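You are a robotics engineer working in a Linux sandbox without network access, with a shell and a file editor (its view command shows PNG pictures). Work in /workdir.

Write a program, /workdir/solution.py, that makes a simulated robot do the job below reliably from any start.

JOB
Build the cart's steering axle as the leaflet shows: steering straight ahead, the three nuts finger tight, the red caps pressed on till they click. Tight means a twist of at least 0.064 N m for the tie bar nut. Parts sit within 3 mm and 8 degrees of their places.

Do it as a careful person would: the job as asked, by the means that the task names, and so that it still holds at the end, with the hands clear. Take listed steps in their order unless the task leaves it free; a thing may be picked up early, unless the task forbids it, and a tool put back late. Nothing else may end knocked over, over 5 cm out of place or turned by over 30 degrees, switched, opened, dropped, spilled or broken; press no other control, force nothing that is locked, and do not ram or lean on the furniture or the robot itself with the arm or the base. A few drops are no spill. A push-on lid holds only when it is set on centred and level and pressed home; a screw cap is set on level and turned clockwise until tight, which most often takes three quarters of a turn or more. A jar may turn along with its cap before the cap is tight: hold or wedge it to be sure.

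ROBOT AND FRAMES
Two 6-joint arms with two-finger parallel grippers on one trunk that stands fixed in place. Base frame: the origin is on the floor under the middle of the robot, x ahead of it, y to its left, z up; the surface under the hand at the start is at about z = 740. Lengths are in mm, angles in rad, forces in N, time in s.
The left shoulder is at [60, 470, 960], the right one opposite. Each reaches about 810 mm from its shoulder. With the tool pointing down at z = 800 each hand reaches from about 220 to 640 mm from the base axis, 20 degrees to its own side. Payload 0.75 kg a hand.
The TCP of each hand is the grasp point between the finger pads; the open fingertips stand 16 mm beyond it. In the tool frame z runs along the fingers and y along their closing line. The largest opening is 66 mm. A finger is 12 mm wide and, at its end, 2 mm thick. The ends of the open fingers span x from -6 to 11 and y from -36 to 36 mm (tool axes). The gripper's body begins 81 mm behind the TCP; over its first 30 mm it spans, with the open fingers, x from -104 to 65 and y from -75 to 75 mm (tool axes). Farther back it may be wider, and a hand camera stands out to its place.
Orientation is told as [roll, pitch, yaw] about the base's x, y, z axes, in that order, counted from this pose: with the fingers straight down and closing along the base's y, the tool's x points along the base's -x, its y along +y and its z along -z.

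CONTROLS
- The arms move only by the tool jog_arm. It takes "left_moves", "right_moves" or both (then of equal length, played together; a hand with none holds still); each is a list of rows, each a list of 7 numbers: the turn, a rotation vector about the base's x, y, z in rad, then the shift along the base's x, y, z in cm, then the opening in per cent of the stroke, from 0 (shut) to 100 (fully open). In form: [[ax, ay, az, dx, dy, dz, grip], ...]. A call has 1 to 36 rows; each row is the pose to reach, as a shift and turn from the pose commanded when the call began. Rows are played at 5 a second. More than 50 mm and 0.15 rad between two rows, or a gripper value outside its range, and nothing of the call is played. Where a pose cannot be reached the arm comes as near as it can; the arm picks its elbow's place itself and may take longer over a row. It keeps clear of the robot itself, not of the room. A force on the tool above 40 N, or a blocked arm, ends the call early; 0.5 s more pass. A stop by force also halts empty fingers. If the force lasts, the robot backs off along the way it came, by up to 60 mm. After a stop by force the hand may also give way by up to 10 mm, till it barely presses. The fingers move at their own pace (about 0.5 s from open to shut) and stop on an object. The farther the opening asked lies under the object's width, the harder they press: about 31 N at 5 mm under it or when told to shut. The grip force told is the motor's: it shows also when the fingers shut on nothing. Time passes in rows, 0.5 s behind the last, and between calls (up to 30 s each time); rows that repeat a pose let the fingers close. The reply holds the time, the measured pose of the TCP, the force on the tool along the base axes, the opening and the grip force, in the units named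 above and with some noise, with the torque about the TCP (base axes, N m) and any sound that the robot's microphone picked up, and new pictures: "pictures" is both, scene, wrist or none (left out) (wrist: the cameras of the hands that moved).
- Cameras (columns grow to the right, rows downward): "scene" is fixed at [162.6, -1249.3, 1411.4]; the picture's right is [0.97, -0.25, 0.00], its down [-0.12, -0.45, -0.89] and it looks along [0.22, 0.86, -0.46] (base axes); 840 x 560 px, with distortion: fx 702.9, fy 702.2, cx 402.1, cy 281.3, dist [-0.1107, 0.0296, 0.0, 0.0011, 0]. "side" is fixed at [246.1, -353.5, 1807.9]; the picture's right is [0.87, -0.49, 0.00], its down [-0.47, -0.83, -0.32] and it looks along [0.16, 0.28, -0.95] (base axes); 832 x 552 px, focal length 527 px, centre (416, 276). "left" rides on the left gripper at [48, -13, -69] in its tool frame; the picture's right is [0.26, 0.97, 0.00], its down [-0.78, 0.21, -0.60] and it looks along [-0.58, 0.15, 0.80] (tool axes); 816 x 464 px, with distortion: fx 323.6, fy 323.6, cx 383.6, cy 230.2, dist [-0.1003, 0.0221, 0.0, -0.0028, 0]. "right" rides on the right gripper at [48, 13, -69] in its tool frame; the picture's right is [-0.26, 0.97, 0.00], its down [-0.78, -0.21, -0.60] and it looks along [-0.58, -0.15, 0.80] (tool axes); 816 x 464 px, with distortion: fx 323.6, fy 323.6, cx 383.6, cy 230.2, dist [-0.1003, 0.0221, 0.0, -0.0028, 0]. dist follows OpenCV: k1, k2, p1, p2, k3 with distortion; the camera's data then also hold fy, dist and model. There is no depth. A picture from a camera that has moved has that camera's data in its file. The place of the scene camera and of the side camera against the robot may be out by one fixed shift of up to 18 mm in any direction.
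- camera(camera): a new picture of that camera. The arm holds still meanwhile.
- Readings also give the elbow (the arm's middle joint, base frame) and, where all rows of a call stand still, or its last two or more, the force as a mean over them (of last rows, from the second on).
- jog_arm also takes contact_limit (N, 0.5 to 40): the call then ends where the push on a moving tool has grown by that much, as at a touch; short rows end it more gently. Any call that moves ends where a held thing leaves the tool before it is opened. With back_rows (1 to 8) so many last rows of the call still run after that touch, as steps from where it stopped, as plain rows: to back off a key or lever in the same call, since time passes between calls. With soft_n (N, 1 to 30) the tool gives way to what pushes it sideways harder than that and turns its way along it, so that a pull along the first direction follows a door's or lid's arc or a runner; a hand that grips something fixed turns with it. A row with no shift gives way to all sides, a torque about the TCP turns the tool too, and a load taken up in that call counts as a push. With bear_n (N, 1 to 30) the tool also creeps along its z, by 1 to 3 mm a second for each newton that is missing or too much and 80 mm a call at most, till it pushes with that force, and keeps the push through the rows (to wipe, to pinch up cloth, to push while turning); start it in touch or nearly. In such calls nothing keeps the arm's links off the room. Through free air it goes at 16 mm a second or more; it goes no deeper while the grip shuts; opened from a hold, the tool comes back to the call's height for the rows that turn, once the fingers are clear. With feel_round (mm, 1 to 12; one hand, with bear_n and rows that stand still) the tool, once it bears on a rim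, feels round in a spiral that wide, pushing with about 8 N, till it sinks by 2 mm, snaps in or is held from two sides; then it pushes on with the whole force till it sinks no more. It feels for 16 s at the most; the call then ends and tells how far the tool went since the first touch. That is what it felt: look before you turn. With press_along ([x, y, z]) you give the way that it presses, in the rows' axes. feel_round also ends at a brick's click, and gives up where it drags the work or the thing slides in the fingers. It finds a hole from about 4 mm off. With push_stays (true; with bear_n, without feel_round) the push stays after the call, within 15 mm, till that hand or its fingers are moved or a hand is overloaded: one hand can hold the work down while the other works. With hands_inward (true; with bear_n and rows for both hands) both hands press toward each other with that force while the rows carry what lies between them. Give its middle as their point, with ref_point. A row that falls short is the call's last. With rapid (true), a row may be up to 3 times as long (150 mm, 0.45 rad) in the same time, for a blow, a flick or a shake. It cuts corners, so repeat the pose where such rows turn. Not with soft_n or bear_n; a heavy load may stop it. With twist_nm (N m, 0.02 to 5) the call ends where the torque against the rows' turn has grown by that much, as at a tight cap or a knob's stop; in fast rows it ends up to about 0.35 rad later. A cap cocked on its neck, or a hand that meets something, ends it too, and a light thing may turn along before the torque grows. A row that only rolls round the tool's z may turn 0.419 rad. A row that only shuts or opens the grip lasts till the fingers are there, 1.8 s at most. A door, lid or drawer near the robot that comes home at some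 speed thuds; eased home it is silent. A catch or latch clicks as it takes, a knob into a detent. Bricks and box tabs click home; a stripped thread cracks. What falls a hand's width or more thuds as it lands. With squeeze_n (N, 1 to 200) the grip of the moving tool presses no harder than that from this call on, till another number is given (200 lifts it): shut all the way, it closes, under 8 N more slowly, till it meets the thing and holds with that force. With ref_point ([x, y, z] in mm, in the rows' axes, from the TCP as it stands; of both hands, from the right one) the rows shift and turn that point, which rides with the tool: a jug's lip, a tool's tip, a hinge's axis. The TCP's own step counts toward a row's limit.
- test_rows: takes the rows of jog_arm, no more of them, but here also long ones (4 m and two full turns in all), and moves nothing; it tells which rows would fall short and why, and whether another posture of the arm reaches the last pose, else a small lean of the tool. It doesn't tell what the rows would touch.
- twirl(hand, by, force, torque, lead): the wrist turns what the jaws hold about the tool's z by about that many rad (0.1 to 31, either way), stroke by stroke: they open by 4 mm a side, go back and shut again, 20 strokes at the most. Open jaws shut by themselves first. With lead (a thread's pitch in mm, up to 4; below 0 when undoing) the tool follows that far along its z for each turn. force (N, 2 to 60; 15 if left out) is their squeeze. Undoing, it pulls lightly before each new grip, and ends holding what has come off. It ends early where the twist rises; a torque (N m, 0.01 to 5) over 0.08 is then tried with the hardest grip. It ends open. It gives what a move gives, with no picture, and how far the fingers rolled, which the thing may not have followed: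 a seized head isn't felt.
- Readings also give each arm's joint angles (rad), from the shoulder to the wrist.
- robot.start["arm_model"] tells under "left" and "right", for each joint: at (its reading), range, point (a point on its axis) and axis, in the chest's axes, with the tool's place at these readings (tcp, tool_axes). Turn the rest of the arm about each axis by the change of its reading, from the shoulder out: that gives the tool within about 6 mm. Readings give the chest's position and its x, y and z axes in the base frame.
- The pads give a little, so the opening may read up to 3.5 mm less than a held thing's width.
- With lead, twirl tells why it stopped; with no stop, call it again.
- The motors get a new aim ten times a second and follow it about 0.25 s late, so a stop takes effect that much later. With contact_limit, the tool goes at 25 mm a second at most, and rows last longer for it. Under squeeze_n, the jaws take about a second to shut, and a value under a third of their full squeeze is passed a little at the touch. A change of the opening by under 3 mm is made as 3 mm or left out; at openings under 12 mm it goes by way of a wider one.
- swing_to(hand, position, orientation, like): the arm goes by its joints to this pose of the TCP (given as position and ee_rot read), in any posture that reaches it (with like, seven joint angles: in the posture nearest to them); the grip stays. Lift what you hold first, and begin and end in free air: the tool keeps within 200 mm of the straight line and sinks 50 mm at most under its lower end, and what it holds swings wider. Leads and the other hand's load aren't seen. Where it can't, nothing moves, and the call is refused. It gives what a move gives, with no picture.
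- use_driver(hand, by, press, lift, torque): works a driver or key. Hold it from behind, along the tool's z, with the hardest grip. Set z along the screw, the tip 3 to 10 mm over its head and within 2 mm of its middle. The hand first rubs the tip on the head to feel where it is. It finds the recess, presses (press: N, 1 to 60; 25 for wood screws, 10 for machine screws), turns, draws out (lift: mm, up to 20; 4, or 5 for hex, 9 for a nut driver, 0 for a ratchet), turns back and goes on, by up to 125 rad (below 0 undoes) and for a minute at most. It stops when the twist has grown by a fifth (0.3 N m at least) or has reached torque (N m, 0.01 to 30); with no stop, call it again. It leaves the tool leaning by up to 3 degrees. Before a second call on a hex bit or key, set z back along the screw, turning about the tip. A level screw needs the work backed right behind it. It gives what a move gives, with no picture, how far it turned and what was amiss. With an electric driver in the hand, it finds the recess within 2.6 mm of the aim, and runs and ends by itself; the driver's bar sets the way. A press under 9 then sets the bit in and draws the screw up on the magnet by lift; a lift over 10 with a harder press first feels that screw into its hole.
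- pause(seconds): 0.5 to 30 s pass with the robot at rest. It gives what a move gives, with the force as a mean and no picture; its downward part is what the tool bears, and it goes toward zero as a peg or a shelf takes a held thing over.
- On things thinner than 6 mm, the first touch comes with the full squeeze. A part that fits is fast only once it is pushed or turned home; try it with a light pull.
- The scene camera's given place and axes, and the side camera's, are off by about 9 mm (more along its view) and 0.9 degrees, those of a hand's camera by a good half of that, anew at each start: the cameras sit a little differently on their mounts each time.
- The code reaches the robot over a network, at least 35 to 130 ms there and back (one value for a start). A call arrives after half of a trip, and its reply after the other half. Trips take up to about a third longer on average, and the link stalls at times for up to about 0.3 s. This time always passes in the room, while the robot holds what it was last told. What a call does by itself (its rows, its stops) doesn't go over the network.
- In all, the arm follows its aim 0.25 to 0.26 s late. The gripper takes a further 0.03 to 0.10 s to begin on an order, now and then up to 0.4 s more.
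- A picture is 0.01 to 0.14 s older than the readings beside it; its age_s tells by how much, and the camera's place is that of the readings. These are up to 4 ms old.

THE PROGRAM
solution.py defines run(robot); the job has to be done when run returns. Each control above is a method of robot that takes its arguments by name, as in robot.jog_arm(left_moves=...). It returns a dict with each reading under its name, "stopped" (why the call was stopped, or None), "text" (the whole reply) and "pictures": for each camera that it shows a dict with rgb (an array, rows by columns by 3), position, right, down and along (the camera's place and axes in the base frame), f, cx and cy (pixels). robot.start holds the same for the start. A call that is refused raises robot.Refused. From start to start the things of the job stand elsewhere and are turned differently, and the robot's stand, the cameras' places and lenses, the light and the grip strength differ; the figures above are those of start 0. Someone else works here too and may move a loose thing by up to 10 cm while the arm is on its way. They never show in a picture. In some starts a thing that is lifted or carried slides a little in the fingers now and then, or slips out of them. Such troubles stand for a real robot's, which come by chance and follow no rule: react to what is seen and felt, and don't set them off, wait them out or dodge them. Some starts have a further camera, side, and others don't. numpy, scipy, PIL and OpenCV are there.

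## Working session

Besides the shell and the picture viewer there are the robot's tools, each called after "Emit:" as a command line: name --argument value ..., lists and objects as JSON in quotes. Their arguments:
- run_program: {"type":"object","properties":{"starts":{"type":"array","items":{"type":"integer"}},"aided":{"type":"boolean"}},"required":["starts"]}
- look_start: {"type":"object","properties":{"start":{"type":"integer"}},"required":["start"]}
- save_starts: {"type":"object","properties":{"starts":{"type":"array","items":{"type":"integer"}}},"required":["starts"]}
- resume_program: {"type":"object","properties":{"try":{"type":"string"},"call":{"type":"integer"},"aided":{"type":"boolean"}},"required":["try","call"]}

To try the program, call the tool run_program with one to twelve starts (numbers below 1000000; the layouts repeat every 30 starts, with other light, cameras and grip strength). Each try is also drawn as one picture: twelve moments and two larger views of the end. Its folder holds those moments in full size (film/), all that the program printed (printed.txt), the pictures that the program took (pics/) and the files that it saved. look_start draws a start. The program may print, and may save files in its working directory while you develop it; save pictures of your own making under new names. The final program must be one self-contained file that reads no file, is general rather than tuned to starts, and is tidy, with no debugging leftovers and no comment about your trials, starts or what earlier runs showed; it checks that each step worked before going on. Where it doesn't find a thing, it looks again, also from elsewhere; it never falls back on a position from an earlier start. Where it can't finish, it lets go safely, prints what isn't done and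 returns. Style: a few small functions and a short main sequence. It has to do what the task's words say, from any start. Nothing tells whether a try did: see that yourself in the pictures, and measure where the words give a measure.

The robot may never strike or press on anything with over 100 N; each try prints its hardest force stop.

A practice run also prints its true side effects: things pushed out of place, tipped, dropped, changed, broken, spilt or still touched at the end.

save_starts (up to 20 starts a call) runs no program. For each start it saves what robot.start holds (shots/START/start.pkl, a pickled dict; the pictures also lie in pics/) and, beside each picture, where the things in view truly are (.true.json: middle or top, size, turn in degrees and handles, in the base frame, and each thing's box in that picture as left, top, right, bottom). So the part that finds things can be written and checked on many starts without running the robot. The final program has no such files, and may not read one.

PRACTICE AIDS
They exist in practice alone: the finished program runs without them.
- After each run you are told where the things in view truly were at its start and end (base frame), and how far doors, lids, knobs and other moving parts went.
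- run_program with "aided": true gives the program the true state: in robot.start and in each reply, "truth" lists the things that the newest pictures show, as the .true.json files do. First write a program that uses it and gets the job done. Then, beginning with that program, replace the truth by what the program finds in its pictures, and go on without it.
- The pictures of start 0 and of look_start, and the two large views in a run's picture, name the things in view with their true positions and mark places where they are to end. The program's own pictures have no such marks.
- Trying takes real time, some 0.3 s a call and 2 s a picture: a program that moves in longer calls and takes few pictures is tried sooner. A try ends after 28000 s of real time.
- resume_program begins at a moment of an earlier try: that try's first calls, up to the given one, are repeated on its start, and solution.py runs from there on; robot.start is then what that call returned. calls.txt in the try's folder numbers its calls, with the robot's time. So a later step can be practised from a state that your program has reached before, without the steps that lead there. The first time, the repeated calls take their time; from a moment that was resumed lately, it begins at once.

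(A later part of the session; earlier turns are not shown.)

```bash
cd /workdir; wc -l src/*; ls runs | tail -30
```

```text
   169 src/a_geometry.py
   174 src/b_models.py
   140 src/c_view.py
   214 src/d_arm.py
    49 src/e_calibration.py
   416 src/f_finding.py
    89 src/g_moving.py
   203 src/h_planning.py
   384 src/i_actions.py
   176 src/j_fastening.py
   113 src/k_main.py
  2127 total
024_start11
024_start13
024_start15
024_start23
024_start24
024_start4
024_start7
025_start0
026_start1
026_start13
026_start16
026_start22
026_start26
026_start3
026_start4
026_start5
026_start7
026_start9
027_start11
027_start15
027_start16
027_start18
027_start2
027_start20
027_start21
027_start23
027_start24
027_start29
027_start3
027_start9
```

```bash
cd /workdir; cat src/a_geometry* src/b_models*
```

```text
"""Builds the cart's steering axle as its leaflet shows, with two arms and their hand cameras.

All places are in the jig's frame: the origin lies on the board under the middle kingpin, x points
away from the robot, y to its left and z up. Lengths are in mm and angles in rad.
"""
import contextlib
import functools
import itertools

import cv2
import numpy as np
from scipy import ndimage
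from scipy.spatial import ConvexHull
from scipy.spatial.transform import Rotation

X, Y, Z = np.eye(3)
DOWN = np.diag([-1.0, 1.0, -1.0])
norm = np.linalg.norm


# ---------------------------------------------------------------- poses and solids

def unit(v):
    return v / np.maximum(norm(v, axis=-1, keepdims=True), 1e-12)


def turn(vector):
    vector = np.asarray(vector, float)
    return cv2.Rodrigues(vector)[0] if vector.ndim == 1 else Rotation.from_rotvec(vector).as_matrix()


def turn_of(rotation):
    return Rotation.from_matrix(rotation[:3, :3]).as_rotvec()


def pose(place=(0, 0, 0), rotation=np.eye(3)):
    T = np.zeros(np.broadcast_shapes(np.shape(place)[:-1], rotation.shape[:-2]) + (4, 4))
    T[..., :3, :3], T[..., :3, 3], T[..., 3, 3] = rotation, place, 1
    return T


def nudge(six):
    """The pose made of a shift and a rotation vector."""
    return pose(six[:3], turn(six[3:]))


def inverse(T):
    return pose(-T[:3, :3].T @ T[:3, 3], T[:3, :3].T)


def carry(T, points):
    return np.asarray(points, float) @ np.swapaxes(T[..., :3, :3], -1, -2) + (T[:3, 3] if T.ndim == 2 else T[..., None, :3, 3])


def shifted(T, by):
    return pose(T[..., :3, 3] + by, T[..., :3, :3])


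def wrap(angle):
    return (angle + np.pi) % (2 * np.pi) - np.pi


def yaw_of(T):
    return np.arctan2(T[1, 0] - T[0, 1], T[0, 0] + T[1, 1])


def angle_between(a, b):
    return np.arccos(np.clip(unit(a) @ unit(b), -1, 1))


def righting(axis):
    """The smallest rotation that takes this axis to the vertical."""
    return turn(unit(np.cross(axis, Z) + 1e-9 * X) * angle_between(axis, Z))


class Solid:
    """A convex solid of one colour, with sample points along its edges."""

    def __init__(self, colour, corners, step=2.5):
        hull = ConvexHull(corners)
        self.colour, self.corners = colour, hull.points[hull.vertices]
        self.planes = np.unique(hull.equations.round(5), axis=0)
        self.middle = (self.corners.min(0) + self.corners.max(0)) / 2
        self.radius = norm(self.corners - self.middle, axis=1).max()
        rows = []
        for face, corner in itertools.product(range(len(hull.simplices)), range(3)):
            other = hull.neighbors[face, corner]
            first, second = hull.equations[face, :3], hull.equations[other, :3]
            if other > face and first @ second < 0.9999:
                a, b = hull.points[np.delete(hull.simplices[face], corner)]
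                count = max(1, round(norm(b - a) / step))
                rows += [[a + (b - a) * (i + 0.5) / count, unit(b - a), first, second] for i in range(count)]
        self.samples = np.array(rows).transpose(1, 0, 2)

    def surface(self, cell):
        """Patches of the faces, about a cell wide: their middles, and their normals times their areas."""
        hull, random = ConvexHull(self.corners), np.random.default_rng(0)
        a, b, c = hull.points[hull.simplices].transpose(1, 0, 2)
        areas = norm(np.cross(b - a, c - a), axis=1) / 2
        faces = random.choice(len(areas), 20000, p=areas / areas.sum())
        points = (hull.points[hull.simplices[faces]] * random.dirichlet(np.ones(3), len(faces))[..., None]).sum(1)
        normals = hull.equations[faces, :3]
        keys = np.c_[np.floor((points - self.middle) / cell), (1.3 * normals).round()]
        groups = np.unique(keys, axis=0, return_inverse=True)[1].ravel()
        sums = np.array([np.bincount(groups, column) for column in np.c_[points, normals, np.ones(len(faces))].T]).T
        sums = sums[sums[:, 6] > 0.15 * np.median(sums[:, 6])]
        return sums[:, :3] / sums[:, 6:], sums[:, 3:6] * areas.sum() / len(faces)

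    def outline(self, eye):
        """Points and tangents of the silhouette as seen from the eye."""
        points, tangents, first, second = self.samples
        a, b = ((eye - points) * first).sum(1), ((eye - points) * second).sum(1)
        edge = a * b < 0
        sign = np.sign((np.cross(points - eye, tangents) * (first + second)).sum(1))
        return points[edge], (tangents * sign[:, None])[edge]

    def depth(self, eye, rays):
        """How far each ray goes till it meets the solid."""
        far = np.full(len(rays), np.inf)
        to = self.middle - eye
        along = rays @ to
        near = np.flatnonzero((to @ to - along ** 2 < self.radius ** 2) & (along > -self.radius))
        if len(near):
            slope = rays[near] @ self.planes[:, :3].T + 1e-12
            t = -(self.planes[:, :3] @ eye + self.planes[:, 3]) / slope
            enter, leave = np.where(slope < 0, t, 0).max(1), np.where(slope > 0, t, np.inf).min(1)
            far[near] = np.where(enter < leave, enter, np.inf)
        return far


def thinned(points, cell):
    return points[np.unique((points / cell).round(), axis=0, return_index=True)[1]]


def circle(x, y, radius, sides=32):
    angles = np.arange(sides) * 2 * np.pi / sides
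    return np.c_[x + radius * np.cos(angles), y + radius * np.sin(angles)]


def rounded(x0, x1, y0, y1, radius):
    return np.vstack([circle(x, y, radius, 16) for x in (x0 + radius, x1 - radius) for y in (y0 + radius, y1 - radius)])


def plate(colour, z0, z1, *outlines, step=2.5):
    points = np.vstack(outlines)
    return Solid(colour, np.vstack([np.c_[points, np.full(len(points), z)] for z in (z0, z1)]), step)


def box(colour, x0, x1, y0, y1, z0, z1, step=2.5):
    return plate(colour, z0, z1, list(itertools.product((x0, x1), (y0, y1))), step=step)


def lathe(colour, profile, x=0, y=0, place=np.eye(4), sides=32):
    """A turned solid from its (radius, height) profile."""
    rings = [np.c_[circle(x, y, radius, sides), np.full(sides, z)] for radius, z in profile]
    return Solid(colour, carry(place, np.vstack(rings)), 1.5)


def cast(eye, rays, scene):
    """For each ray the distance to the first solid of the scene, and that solid's colour."""
    far, colour = np.full(len(rays), np.inf), np.full(len(rays), '', 'U8')
    for solids, T in scene:
        own_eye, own_rays = (eye - T[:3, 3]) @ T[:3, :3], rays @ T[:3, :3]
        for solid in solids:
            depth = solid.depth(own_eye, own_rays)
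            colour[depth < far] = solid.colour
            far = np.minimum(far, depth)
    return far, colour

# ---------------------------------------------------------------- what things look like

WOODS = {'board', 'table', 'block'}
WOOD_COLOURS = {'board': np.array([200.0, 168.0, 108.0]), 'table': np.array([165.0, 122.0, 72.0])}

# For finding edges: signals of the linear channels that fall at a thing's outline, and the backgrounds where they do.
SIGNALS = {
    'black': (lambda r, g, b: -25 * r ** 0.55, WOODS | {'stand'}),
    'board': (lambda r, g, b: 35 * g ** 0.62, {'table'}),
    'block': (lambda r, g, b: -18 * g ** 0.62, {'board'}),
    'white': (lambda r, g, b: 45 * (b + 0.02) / (r + 0.04), WOODS | {'mirror', 'rim', 'stand'}),
    'red': (lambda r, g, b: 30 * (0.8 * r - 1.3 * g), WOODS | {'black', 'mirror', 'white', 'hand'}),
    'orange': (lambda r, g, b: 30 * (0.8 * r - 1.2 * g), WOODS | {'black', 'mirror', 'hand'}),
    'blue': (lambda r, g, b: 30 * (b - 0.7 * r), WOODS | {'black', 'brass', 'mirror', 'hand'}),
    'brass': (lambda r, g, b: -60 * (b + 0.01) / (g + 0.02), WOODS | {'black', 'blue', 'white', 'hand'}),
    'any': (lambda *channels: -30 * norm(np.gradient(np.sqrt(channels), axis=2), axis=0).cumsum(1), {'black', 'hand', 'white', 'rim'}),
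}
GLOSSY = ['white', 'rim', 'hole']

# For finding things: margins that are over 0 on a colour, and over 1 where it is plain.
TESTS = {
    'black': lambda r, g, b: np.min([((62 + 6 * (b - 0.8 * r)).clip(62, 120) - r) / 15, (1.6 * r + 20 - b) / 6, (b - 0.48 * r + 3) / 3], 0),
    'white': lambda r, g, b: np.minimum((b - 0.655 * r) / (0.05 * r + 1), np.minimum(r - 62, 1.15 * r - b) / 12),
    'rim': lambda r, g, b: TESTS['white'](r, g, b),
    'red': lambda r, g, b: np.minimum((0.68 * r - 14 - g) / 6, (0.18 * r + 1 - g + b) / (0.04 * r + 1)),
    'orange': lambda r, g, b: np.minimum((0.6 * r - 6 - g) / 8, (g - b - 0.2 * r) / (0.04 * r + 1)),
    'blue': lambda r, g, b: np.minimum(b - 1.05 * r - 12, b - g - 10) / 6,
    'brass': lambda r, g, b: np.minimum((0.5 * g - 2 - b) / (0.05 * g + 1), (g - 0.56 * r) / 4),
    'wood': lambda r, g, b: np.minimum((0.655 * r - b) / (0.05 * r + 1), (r - 45) / 15),
}

WOOD_HUES = {'white': (1, 0.84, 0.56), 'rim': (1, 0.84, 0.56), 'brass': (1, 0.84, 0.51), 'red': (1, 0.8, 0.5), 'orange': (1, 0.8, 0.5)}
LOOKALIKES = {'white': GLOSSY, 'rim': GLOSSY, 'brass': [*GLOSSY, 'black', 'block', 'stand'], 'orange': ['block', 'stand']}

TABLE_EDGE, TABLE_TOP, BEAM_TOP, PIN_TOP = -190.0, -12.0, 24.7, 74.7
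BOARD_X, BOARD_Y = (-134.4, 184.0), (-419.0, 419.0)
PINS, LEVER, PLATE, STUD_TOP, HUB_TOP = (-140.0, 0.0, 140.0), 80.0, 4.0, 30.3, 32.0
PEGS, BAR_REST = [(-43.4, y, 9.0) for y in (-232, -284, -336)], (153.0, 0.0, 14.0)


def both(function):
    return [solid for side in (-1, 1) for solid in function(side)]


def beam():
    section = rounded(-12.5, 12.5, 0, BEAM_TOP, 2)
    tube = Solid('black', [(x, y, z) for x, z in section for y in (-165, 165)])
    tabs = [plate('black', 0, 2.3, rounded(-45, 45, y - 14, y + 14, 4)) for y in (-85, 85)]
    pins = [lathe('mirror', [(6, BEAM_TOP), (6, PIN_TOP - 1.5), (4.6, PIN_TOP - 0.3)], 0, y) for y in PINS]
    return [tube] + tabs + pins + [lathe('white', [(4.8, PIN_TOP - 0.3), (4.8, PIN_TOP)], 0, y) for y in PINS]


def blocks(side):
    return [box('block', -23, 23, side * 165.5, side * 175.5, 0, 17.4),
            *both(lambda end: [box('block', end * 13, end * 23, side * 110.5, side * 165.5, 0, 17.4)]),
            box('stand', 132, 173, side * 94, side * 106, 0, 14), box('stand', 44, 65, side * 315, side * 326, 0, 11)]


def finger(side):
    """A finger in the tool's frame at no opening: its tip exactly, the rest generously."""
    def frustum(colour, *faces):
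        return Solid(colour, [(x, side * y, z) for xs, ys, z in faces for x in xs for y in ys], 1.0)
    bulge = [(x, side * y, z) for x, z in circle(8, -42, 19, 12) for y in (5, 30)]
    return [frustum('black', ((-1.6, 8.4), (0, 1.7), 15.8), ((-15, 15.2), (3.6, 19), -22)),
            frustum('hand', ((-14, 16), (3, 19), -17), ((-28, 22), (7, 40), -81)), Solid('hand', bulge, 10)]


JIG = [box('table', TABLE_EDGE, 480, -750, 750, -40, TABLE_TOP, 200), box('board', *BOARD_X, *BOARD_Y, TABLE_TOP, 0, 10),
       *beam(), *both(blocks), lathe('block', [(12.7, 0), (12.7, 21)], -95, -125),
       *[lathe('stand', [(6.5, 0), (6.5, 9)], x, y) for x, y, _ in PEGS]]
FINGERS = {side: finger(side) for side in (-1, 1)}
FINGER_SKIN = np.vstack([thinned(solid.samples[0], cell) for solid, cell in zip(FINGERS[1], (4, 10, 12))])
FINGERTIPS = np.array([(-1.6, 0, 15.8), (8.4, 0, 15.8)])
BODY_SKIN = np.vstack([np.mgrid[x:65:6j, -75:75:7j, z:z + 1].reshape(3, -1).T for x, z in ((-35, -81), (-104, -100), (-104, -150))]
                      + [np.mgrid[42:58:2j, -22:22:4j, -68:-67].reshape(3, -1).T])


class Kind:
    """A kind of part. Its frame lies as it is fitted, with the origin at the lower mouth of its bore.

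    A grip is the point between the pads, the closing direction, the width and a cost.
    A round part looks the same after one of its so many turns, and an even one also upside down.
    A handle is a set of grips by which the part is moved without being lifted.
    """

    def __init__(self, name, colour, solids, grips, turns=1, even=False, rests=(0,), marks=None, handle=None):
        self.name, self.colour, self.solids, self.turns, self.even = name, colour, solids, turns, even
        self.grips, self.handle = grips, handle and Kind(name, colour, solids, handle, marks=[None])
        self.rests = [[tilt] for tilt in rests]
        self.slants = [0.4, 0.8, 1.2, 1.9, 2.3, 2.7] if turns > 1 else [0.1, 0.2, 0.35, 0.55]
        corners = np.vstack([solid.corners for solid in solids])
        self.middle, self.height = (corners.min(0) + corners.max(0)) / 2, corners[:, 2].max()
        self.radius = norm(corners - self.middle, axis=1).max()
        self.skin = thinned(np.vstack([solid.samples[0] for solid in solids]), 3.5 if self.radius < 100 else 6)
        self.marks = marks or [self.open_surface(solid) for solid in solids if solid.colour in TESTS]

    def open_surface(self, solid):
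        """The patches of one of its solids that no other hides."""
        points, areas = solid.surface(np.clip(self.radius / 4.5 if self.radius < 120 else 8, 2, 0.6 * solid.radius))
        hidden = [(points @ other.planes[:, :3].T + other.planes[:, 3] < 0.02).all(1) for other in self.solids if other is not solid and other.colour != 'hole']
        keep = ~np.any(hidden + [np.zeros(len(points), bool)], 0)
        return solid.colour, (points - 0.9 * unit(areas))[keep], areas[keep] * (3 if solid.colour == 'brass' else 1)


def faced_ring(radius, height):
    """A ring of which only the faces have a colour of their own."""
    return [lathe('rim', [(radius - 0.05, 0.1), (radius - 0.05, height - 0.1)]),
            *[lathe('white', [(radius, z), (radius, z + 0.1)]) for z in (0, height - 0.1)]]


HUB = lathe('black', [(10.7, 0), (10.7, HUB_TOP)])
STUD = lathe('brass', [(4, PLATE), (4, STUD_TOP - 1.4), (2.6, STUD_TOP)], LEVER)


def plate_grips(x, width):
    return [((x, 0, 1.5), side * Y, width, 100 / abs(x) - 1.4) for side in (-1, 1)]


def edge_grips(y, width):
    """Grips across the tie bar, which holds even if the closing line slants."""
    return [((0, y, 0.5), turn(Y * slant)[:, 0] * side, width, 4 * abs(slant)) for slant in np.arange(-6, 7) * 0.07 for side in (-1, 1)]


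def across(width, *heights):
    return [(Z * height, Y, width, 0.3 * rank) for rank, height in enumerate(heights)]


def hub_grips(weight):
    """Grips on a hub, the better the more they close along the line to where its weight lies."""
    return [(Z * height, (*closing, 0), 21.6, cost + abs(closing @ (weight[1], -weight[0])) / 10)
            for closing in circle(0, 0, 1, 24) for height, cost in ((17, 0), (25, 0.7))]


def knuckle(name, side):
    outward = pose(Z * 17, turn(-X * side * np.pi / 2))
    solids = [plate('black', 0, PLATE, circle(0, 0, 11), circle(LEVER, 0, 11)), HUB, STUD,
              lathe('black', [(9, 5), (9, 16.6)], place=outward), lathe('white', [(5.9, 16.6), (5.9, 66)], place=outward)]
    return Kind(name, 'black', solids, hub_grips((18, 14 * side)), handle=plate_grips(64, 22) + plate_grips(52, 22))


def yoke():
    waist = [(x, side * y) for x, y in ((-40, 16), (-12, 23), (20, 23)) for side in (-1, 1)]
    solids = [plate('black', 0, PLATE, outline) for outline in (rounded(-94, -10, -16, 16, 12.5), [*waist, *rounded(50, 92, -15.3, 15.3, 12)])]
    return Kind('yoke', 'black', solids + [HUB, STUD], hub_grips((4, 0)), handle=plate_grips(-70, 32) + plate_grips(-50, 32))


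def tie_bar():
    outlines = [rounded(-10.6, 10.6, -20, 151.2, 4), [*circle(0, -141, 10.6), (-10.6, 20), (10.6, 20)],
                [(side * x, end * y) for x, y in ((17.8, 2), (17, 6.5), (10.6, 30)) for side in (-1, 1) for end in (-1, 1)]]
    grips, ends = edge_grips(0, 34.5) + [(0 * Z, side * X, 34.5, 1) for side in (-1, 1)], edge_grips(-128, 21) + edge_grips(128, 21)
    return Kind('tie bar', 'black', [plate('black', 0, PLATE, outline) for outline in outlines], grips, handle=ends)


def leaflet():
    slope = pose(Z * TABLE_TOP, turn(-Y * 1.08))
    paper = [(x, y, 0) for x in (4, 30, 70) for y in (-200, 200)] + [(4, y, 0) for y in range(-180, 181, 30)]
    around = [(-7, y, TABLE_TOP) for y in range(-200, 201, 40)] + [(x, y, TABLE_TOP) for x in (0, 8) for y in (-212, 212)]
    marks = [('white', carry(slope, paper), np.tile(slope[:3, 2], (len(paper), 1))), ('wood', np.array(around), np.tile(Z, (len(around), 1)))]
    sheet = carry(slope, box('paper', 0, 290, -206, 206, -3, 0, 100).corners)
    return Kind('leaflet', 'white', [Solid('paper', np.vstack([sheet, sheet * (1, 1, 0) + (20, 0, TABLE_TOP)]), 50)], [], marks=marks)


COLLAR = Kind('thrust collar', 'white', faced_ring(12.3, 8), across(24.6, 5, 7), 24, True, (0, np.pi / 2))
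WASHER = Kind('washer', 'white', faced_ring(10.3, 2) + [lathe('hole', [(4.4, z), (4.4, z + 0.1)]) for z in (-0.02, 1.92)], across(20, 1, 0), 24, True)
SPACER = Kind('spacer', 'blue', [lathe('blue', [(7.8, 0), (7.8, 10)])], across(15.6, 5.5, 7.5), 24, True, (0, np.pi / 2))
CAP = Kind('red cap', 'red', [lathe('red', [(11, 0), (11, 11.5), (9, 14)])], across(22, 7, 9), 24, rests=(0, np.pi / 2, np.pi))
NUT = Kind('nut', 'brass', [lathe('brass', [(7.4, 0), (7.4, 5.5)], sides=6), lathe('brass', [(6.2, 5), (6.2, 7.5), (5.5, 8)])],
           [((-2.6, 0, 4.3), Y, 13, 0), ((0, 0, 2.6), Y, 13, 1), ((0, 2.6, 4), X, 14.6, 3)], 6, rests=(0, np.pi / 2, np.pi))
DRAWBAR_PIN = Kind('drawbar pin', 'orange', [lathe('mirror', [(4, 0), (4, 30)]), lathe('orange', [(10, 30), (10, 42), (8.5, 44)])],
                   across(20, 36), 24, rests=(0, 1.37, np.pi))
BEAM = Kind('beam', 'black', JIG[1:], [], marks=[None])
YOKE, TIE_BAR, LEAFLET = yoke(), tie_bar(), leaflet()
RIGHT_KNUCKLE, LEFT_KNUCKLE = knuckle('right knuckle', -1), knuckle('left knuckle', 1)
LINKS = (RIGHT_KNUCKLE, YOKE, LEFT_KNUCKLE)
```

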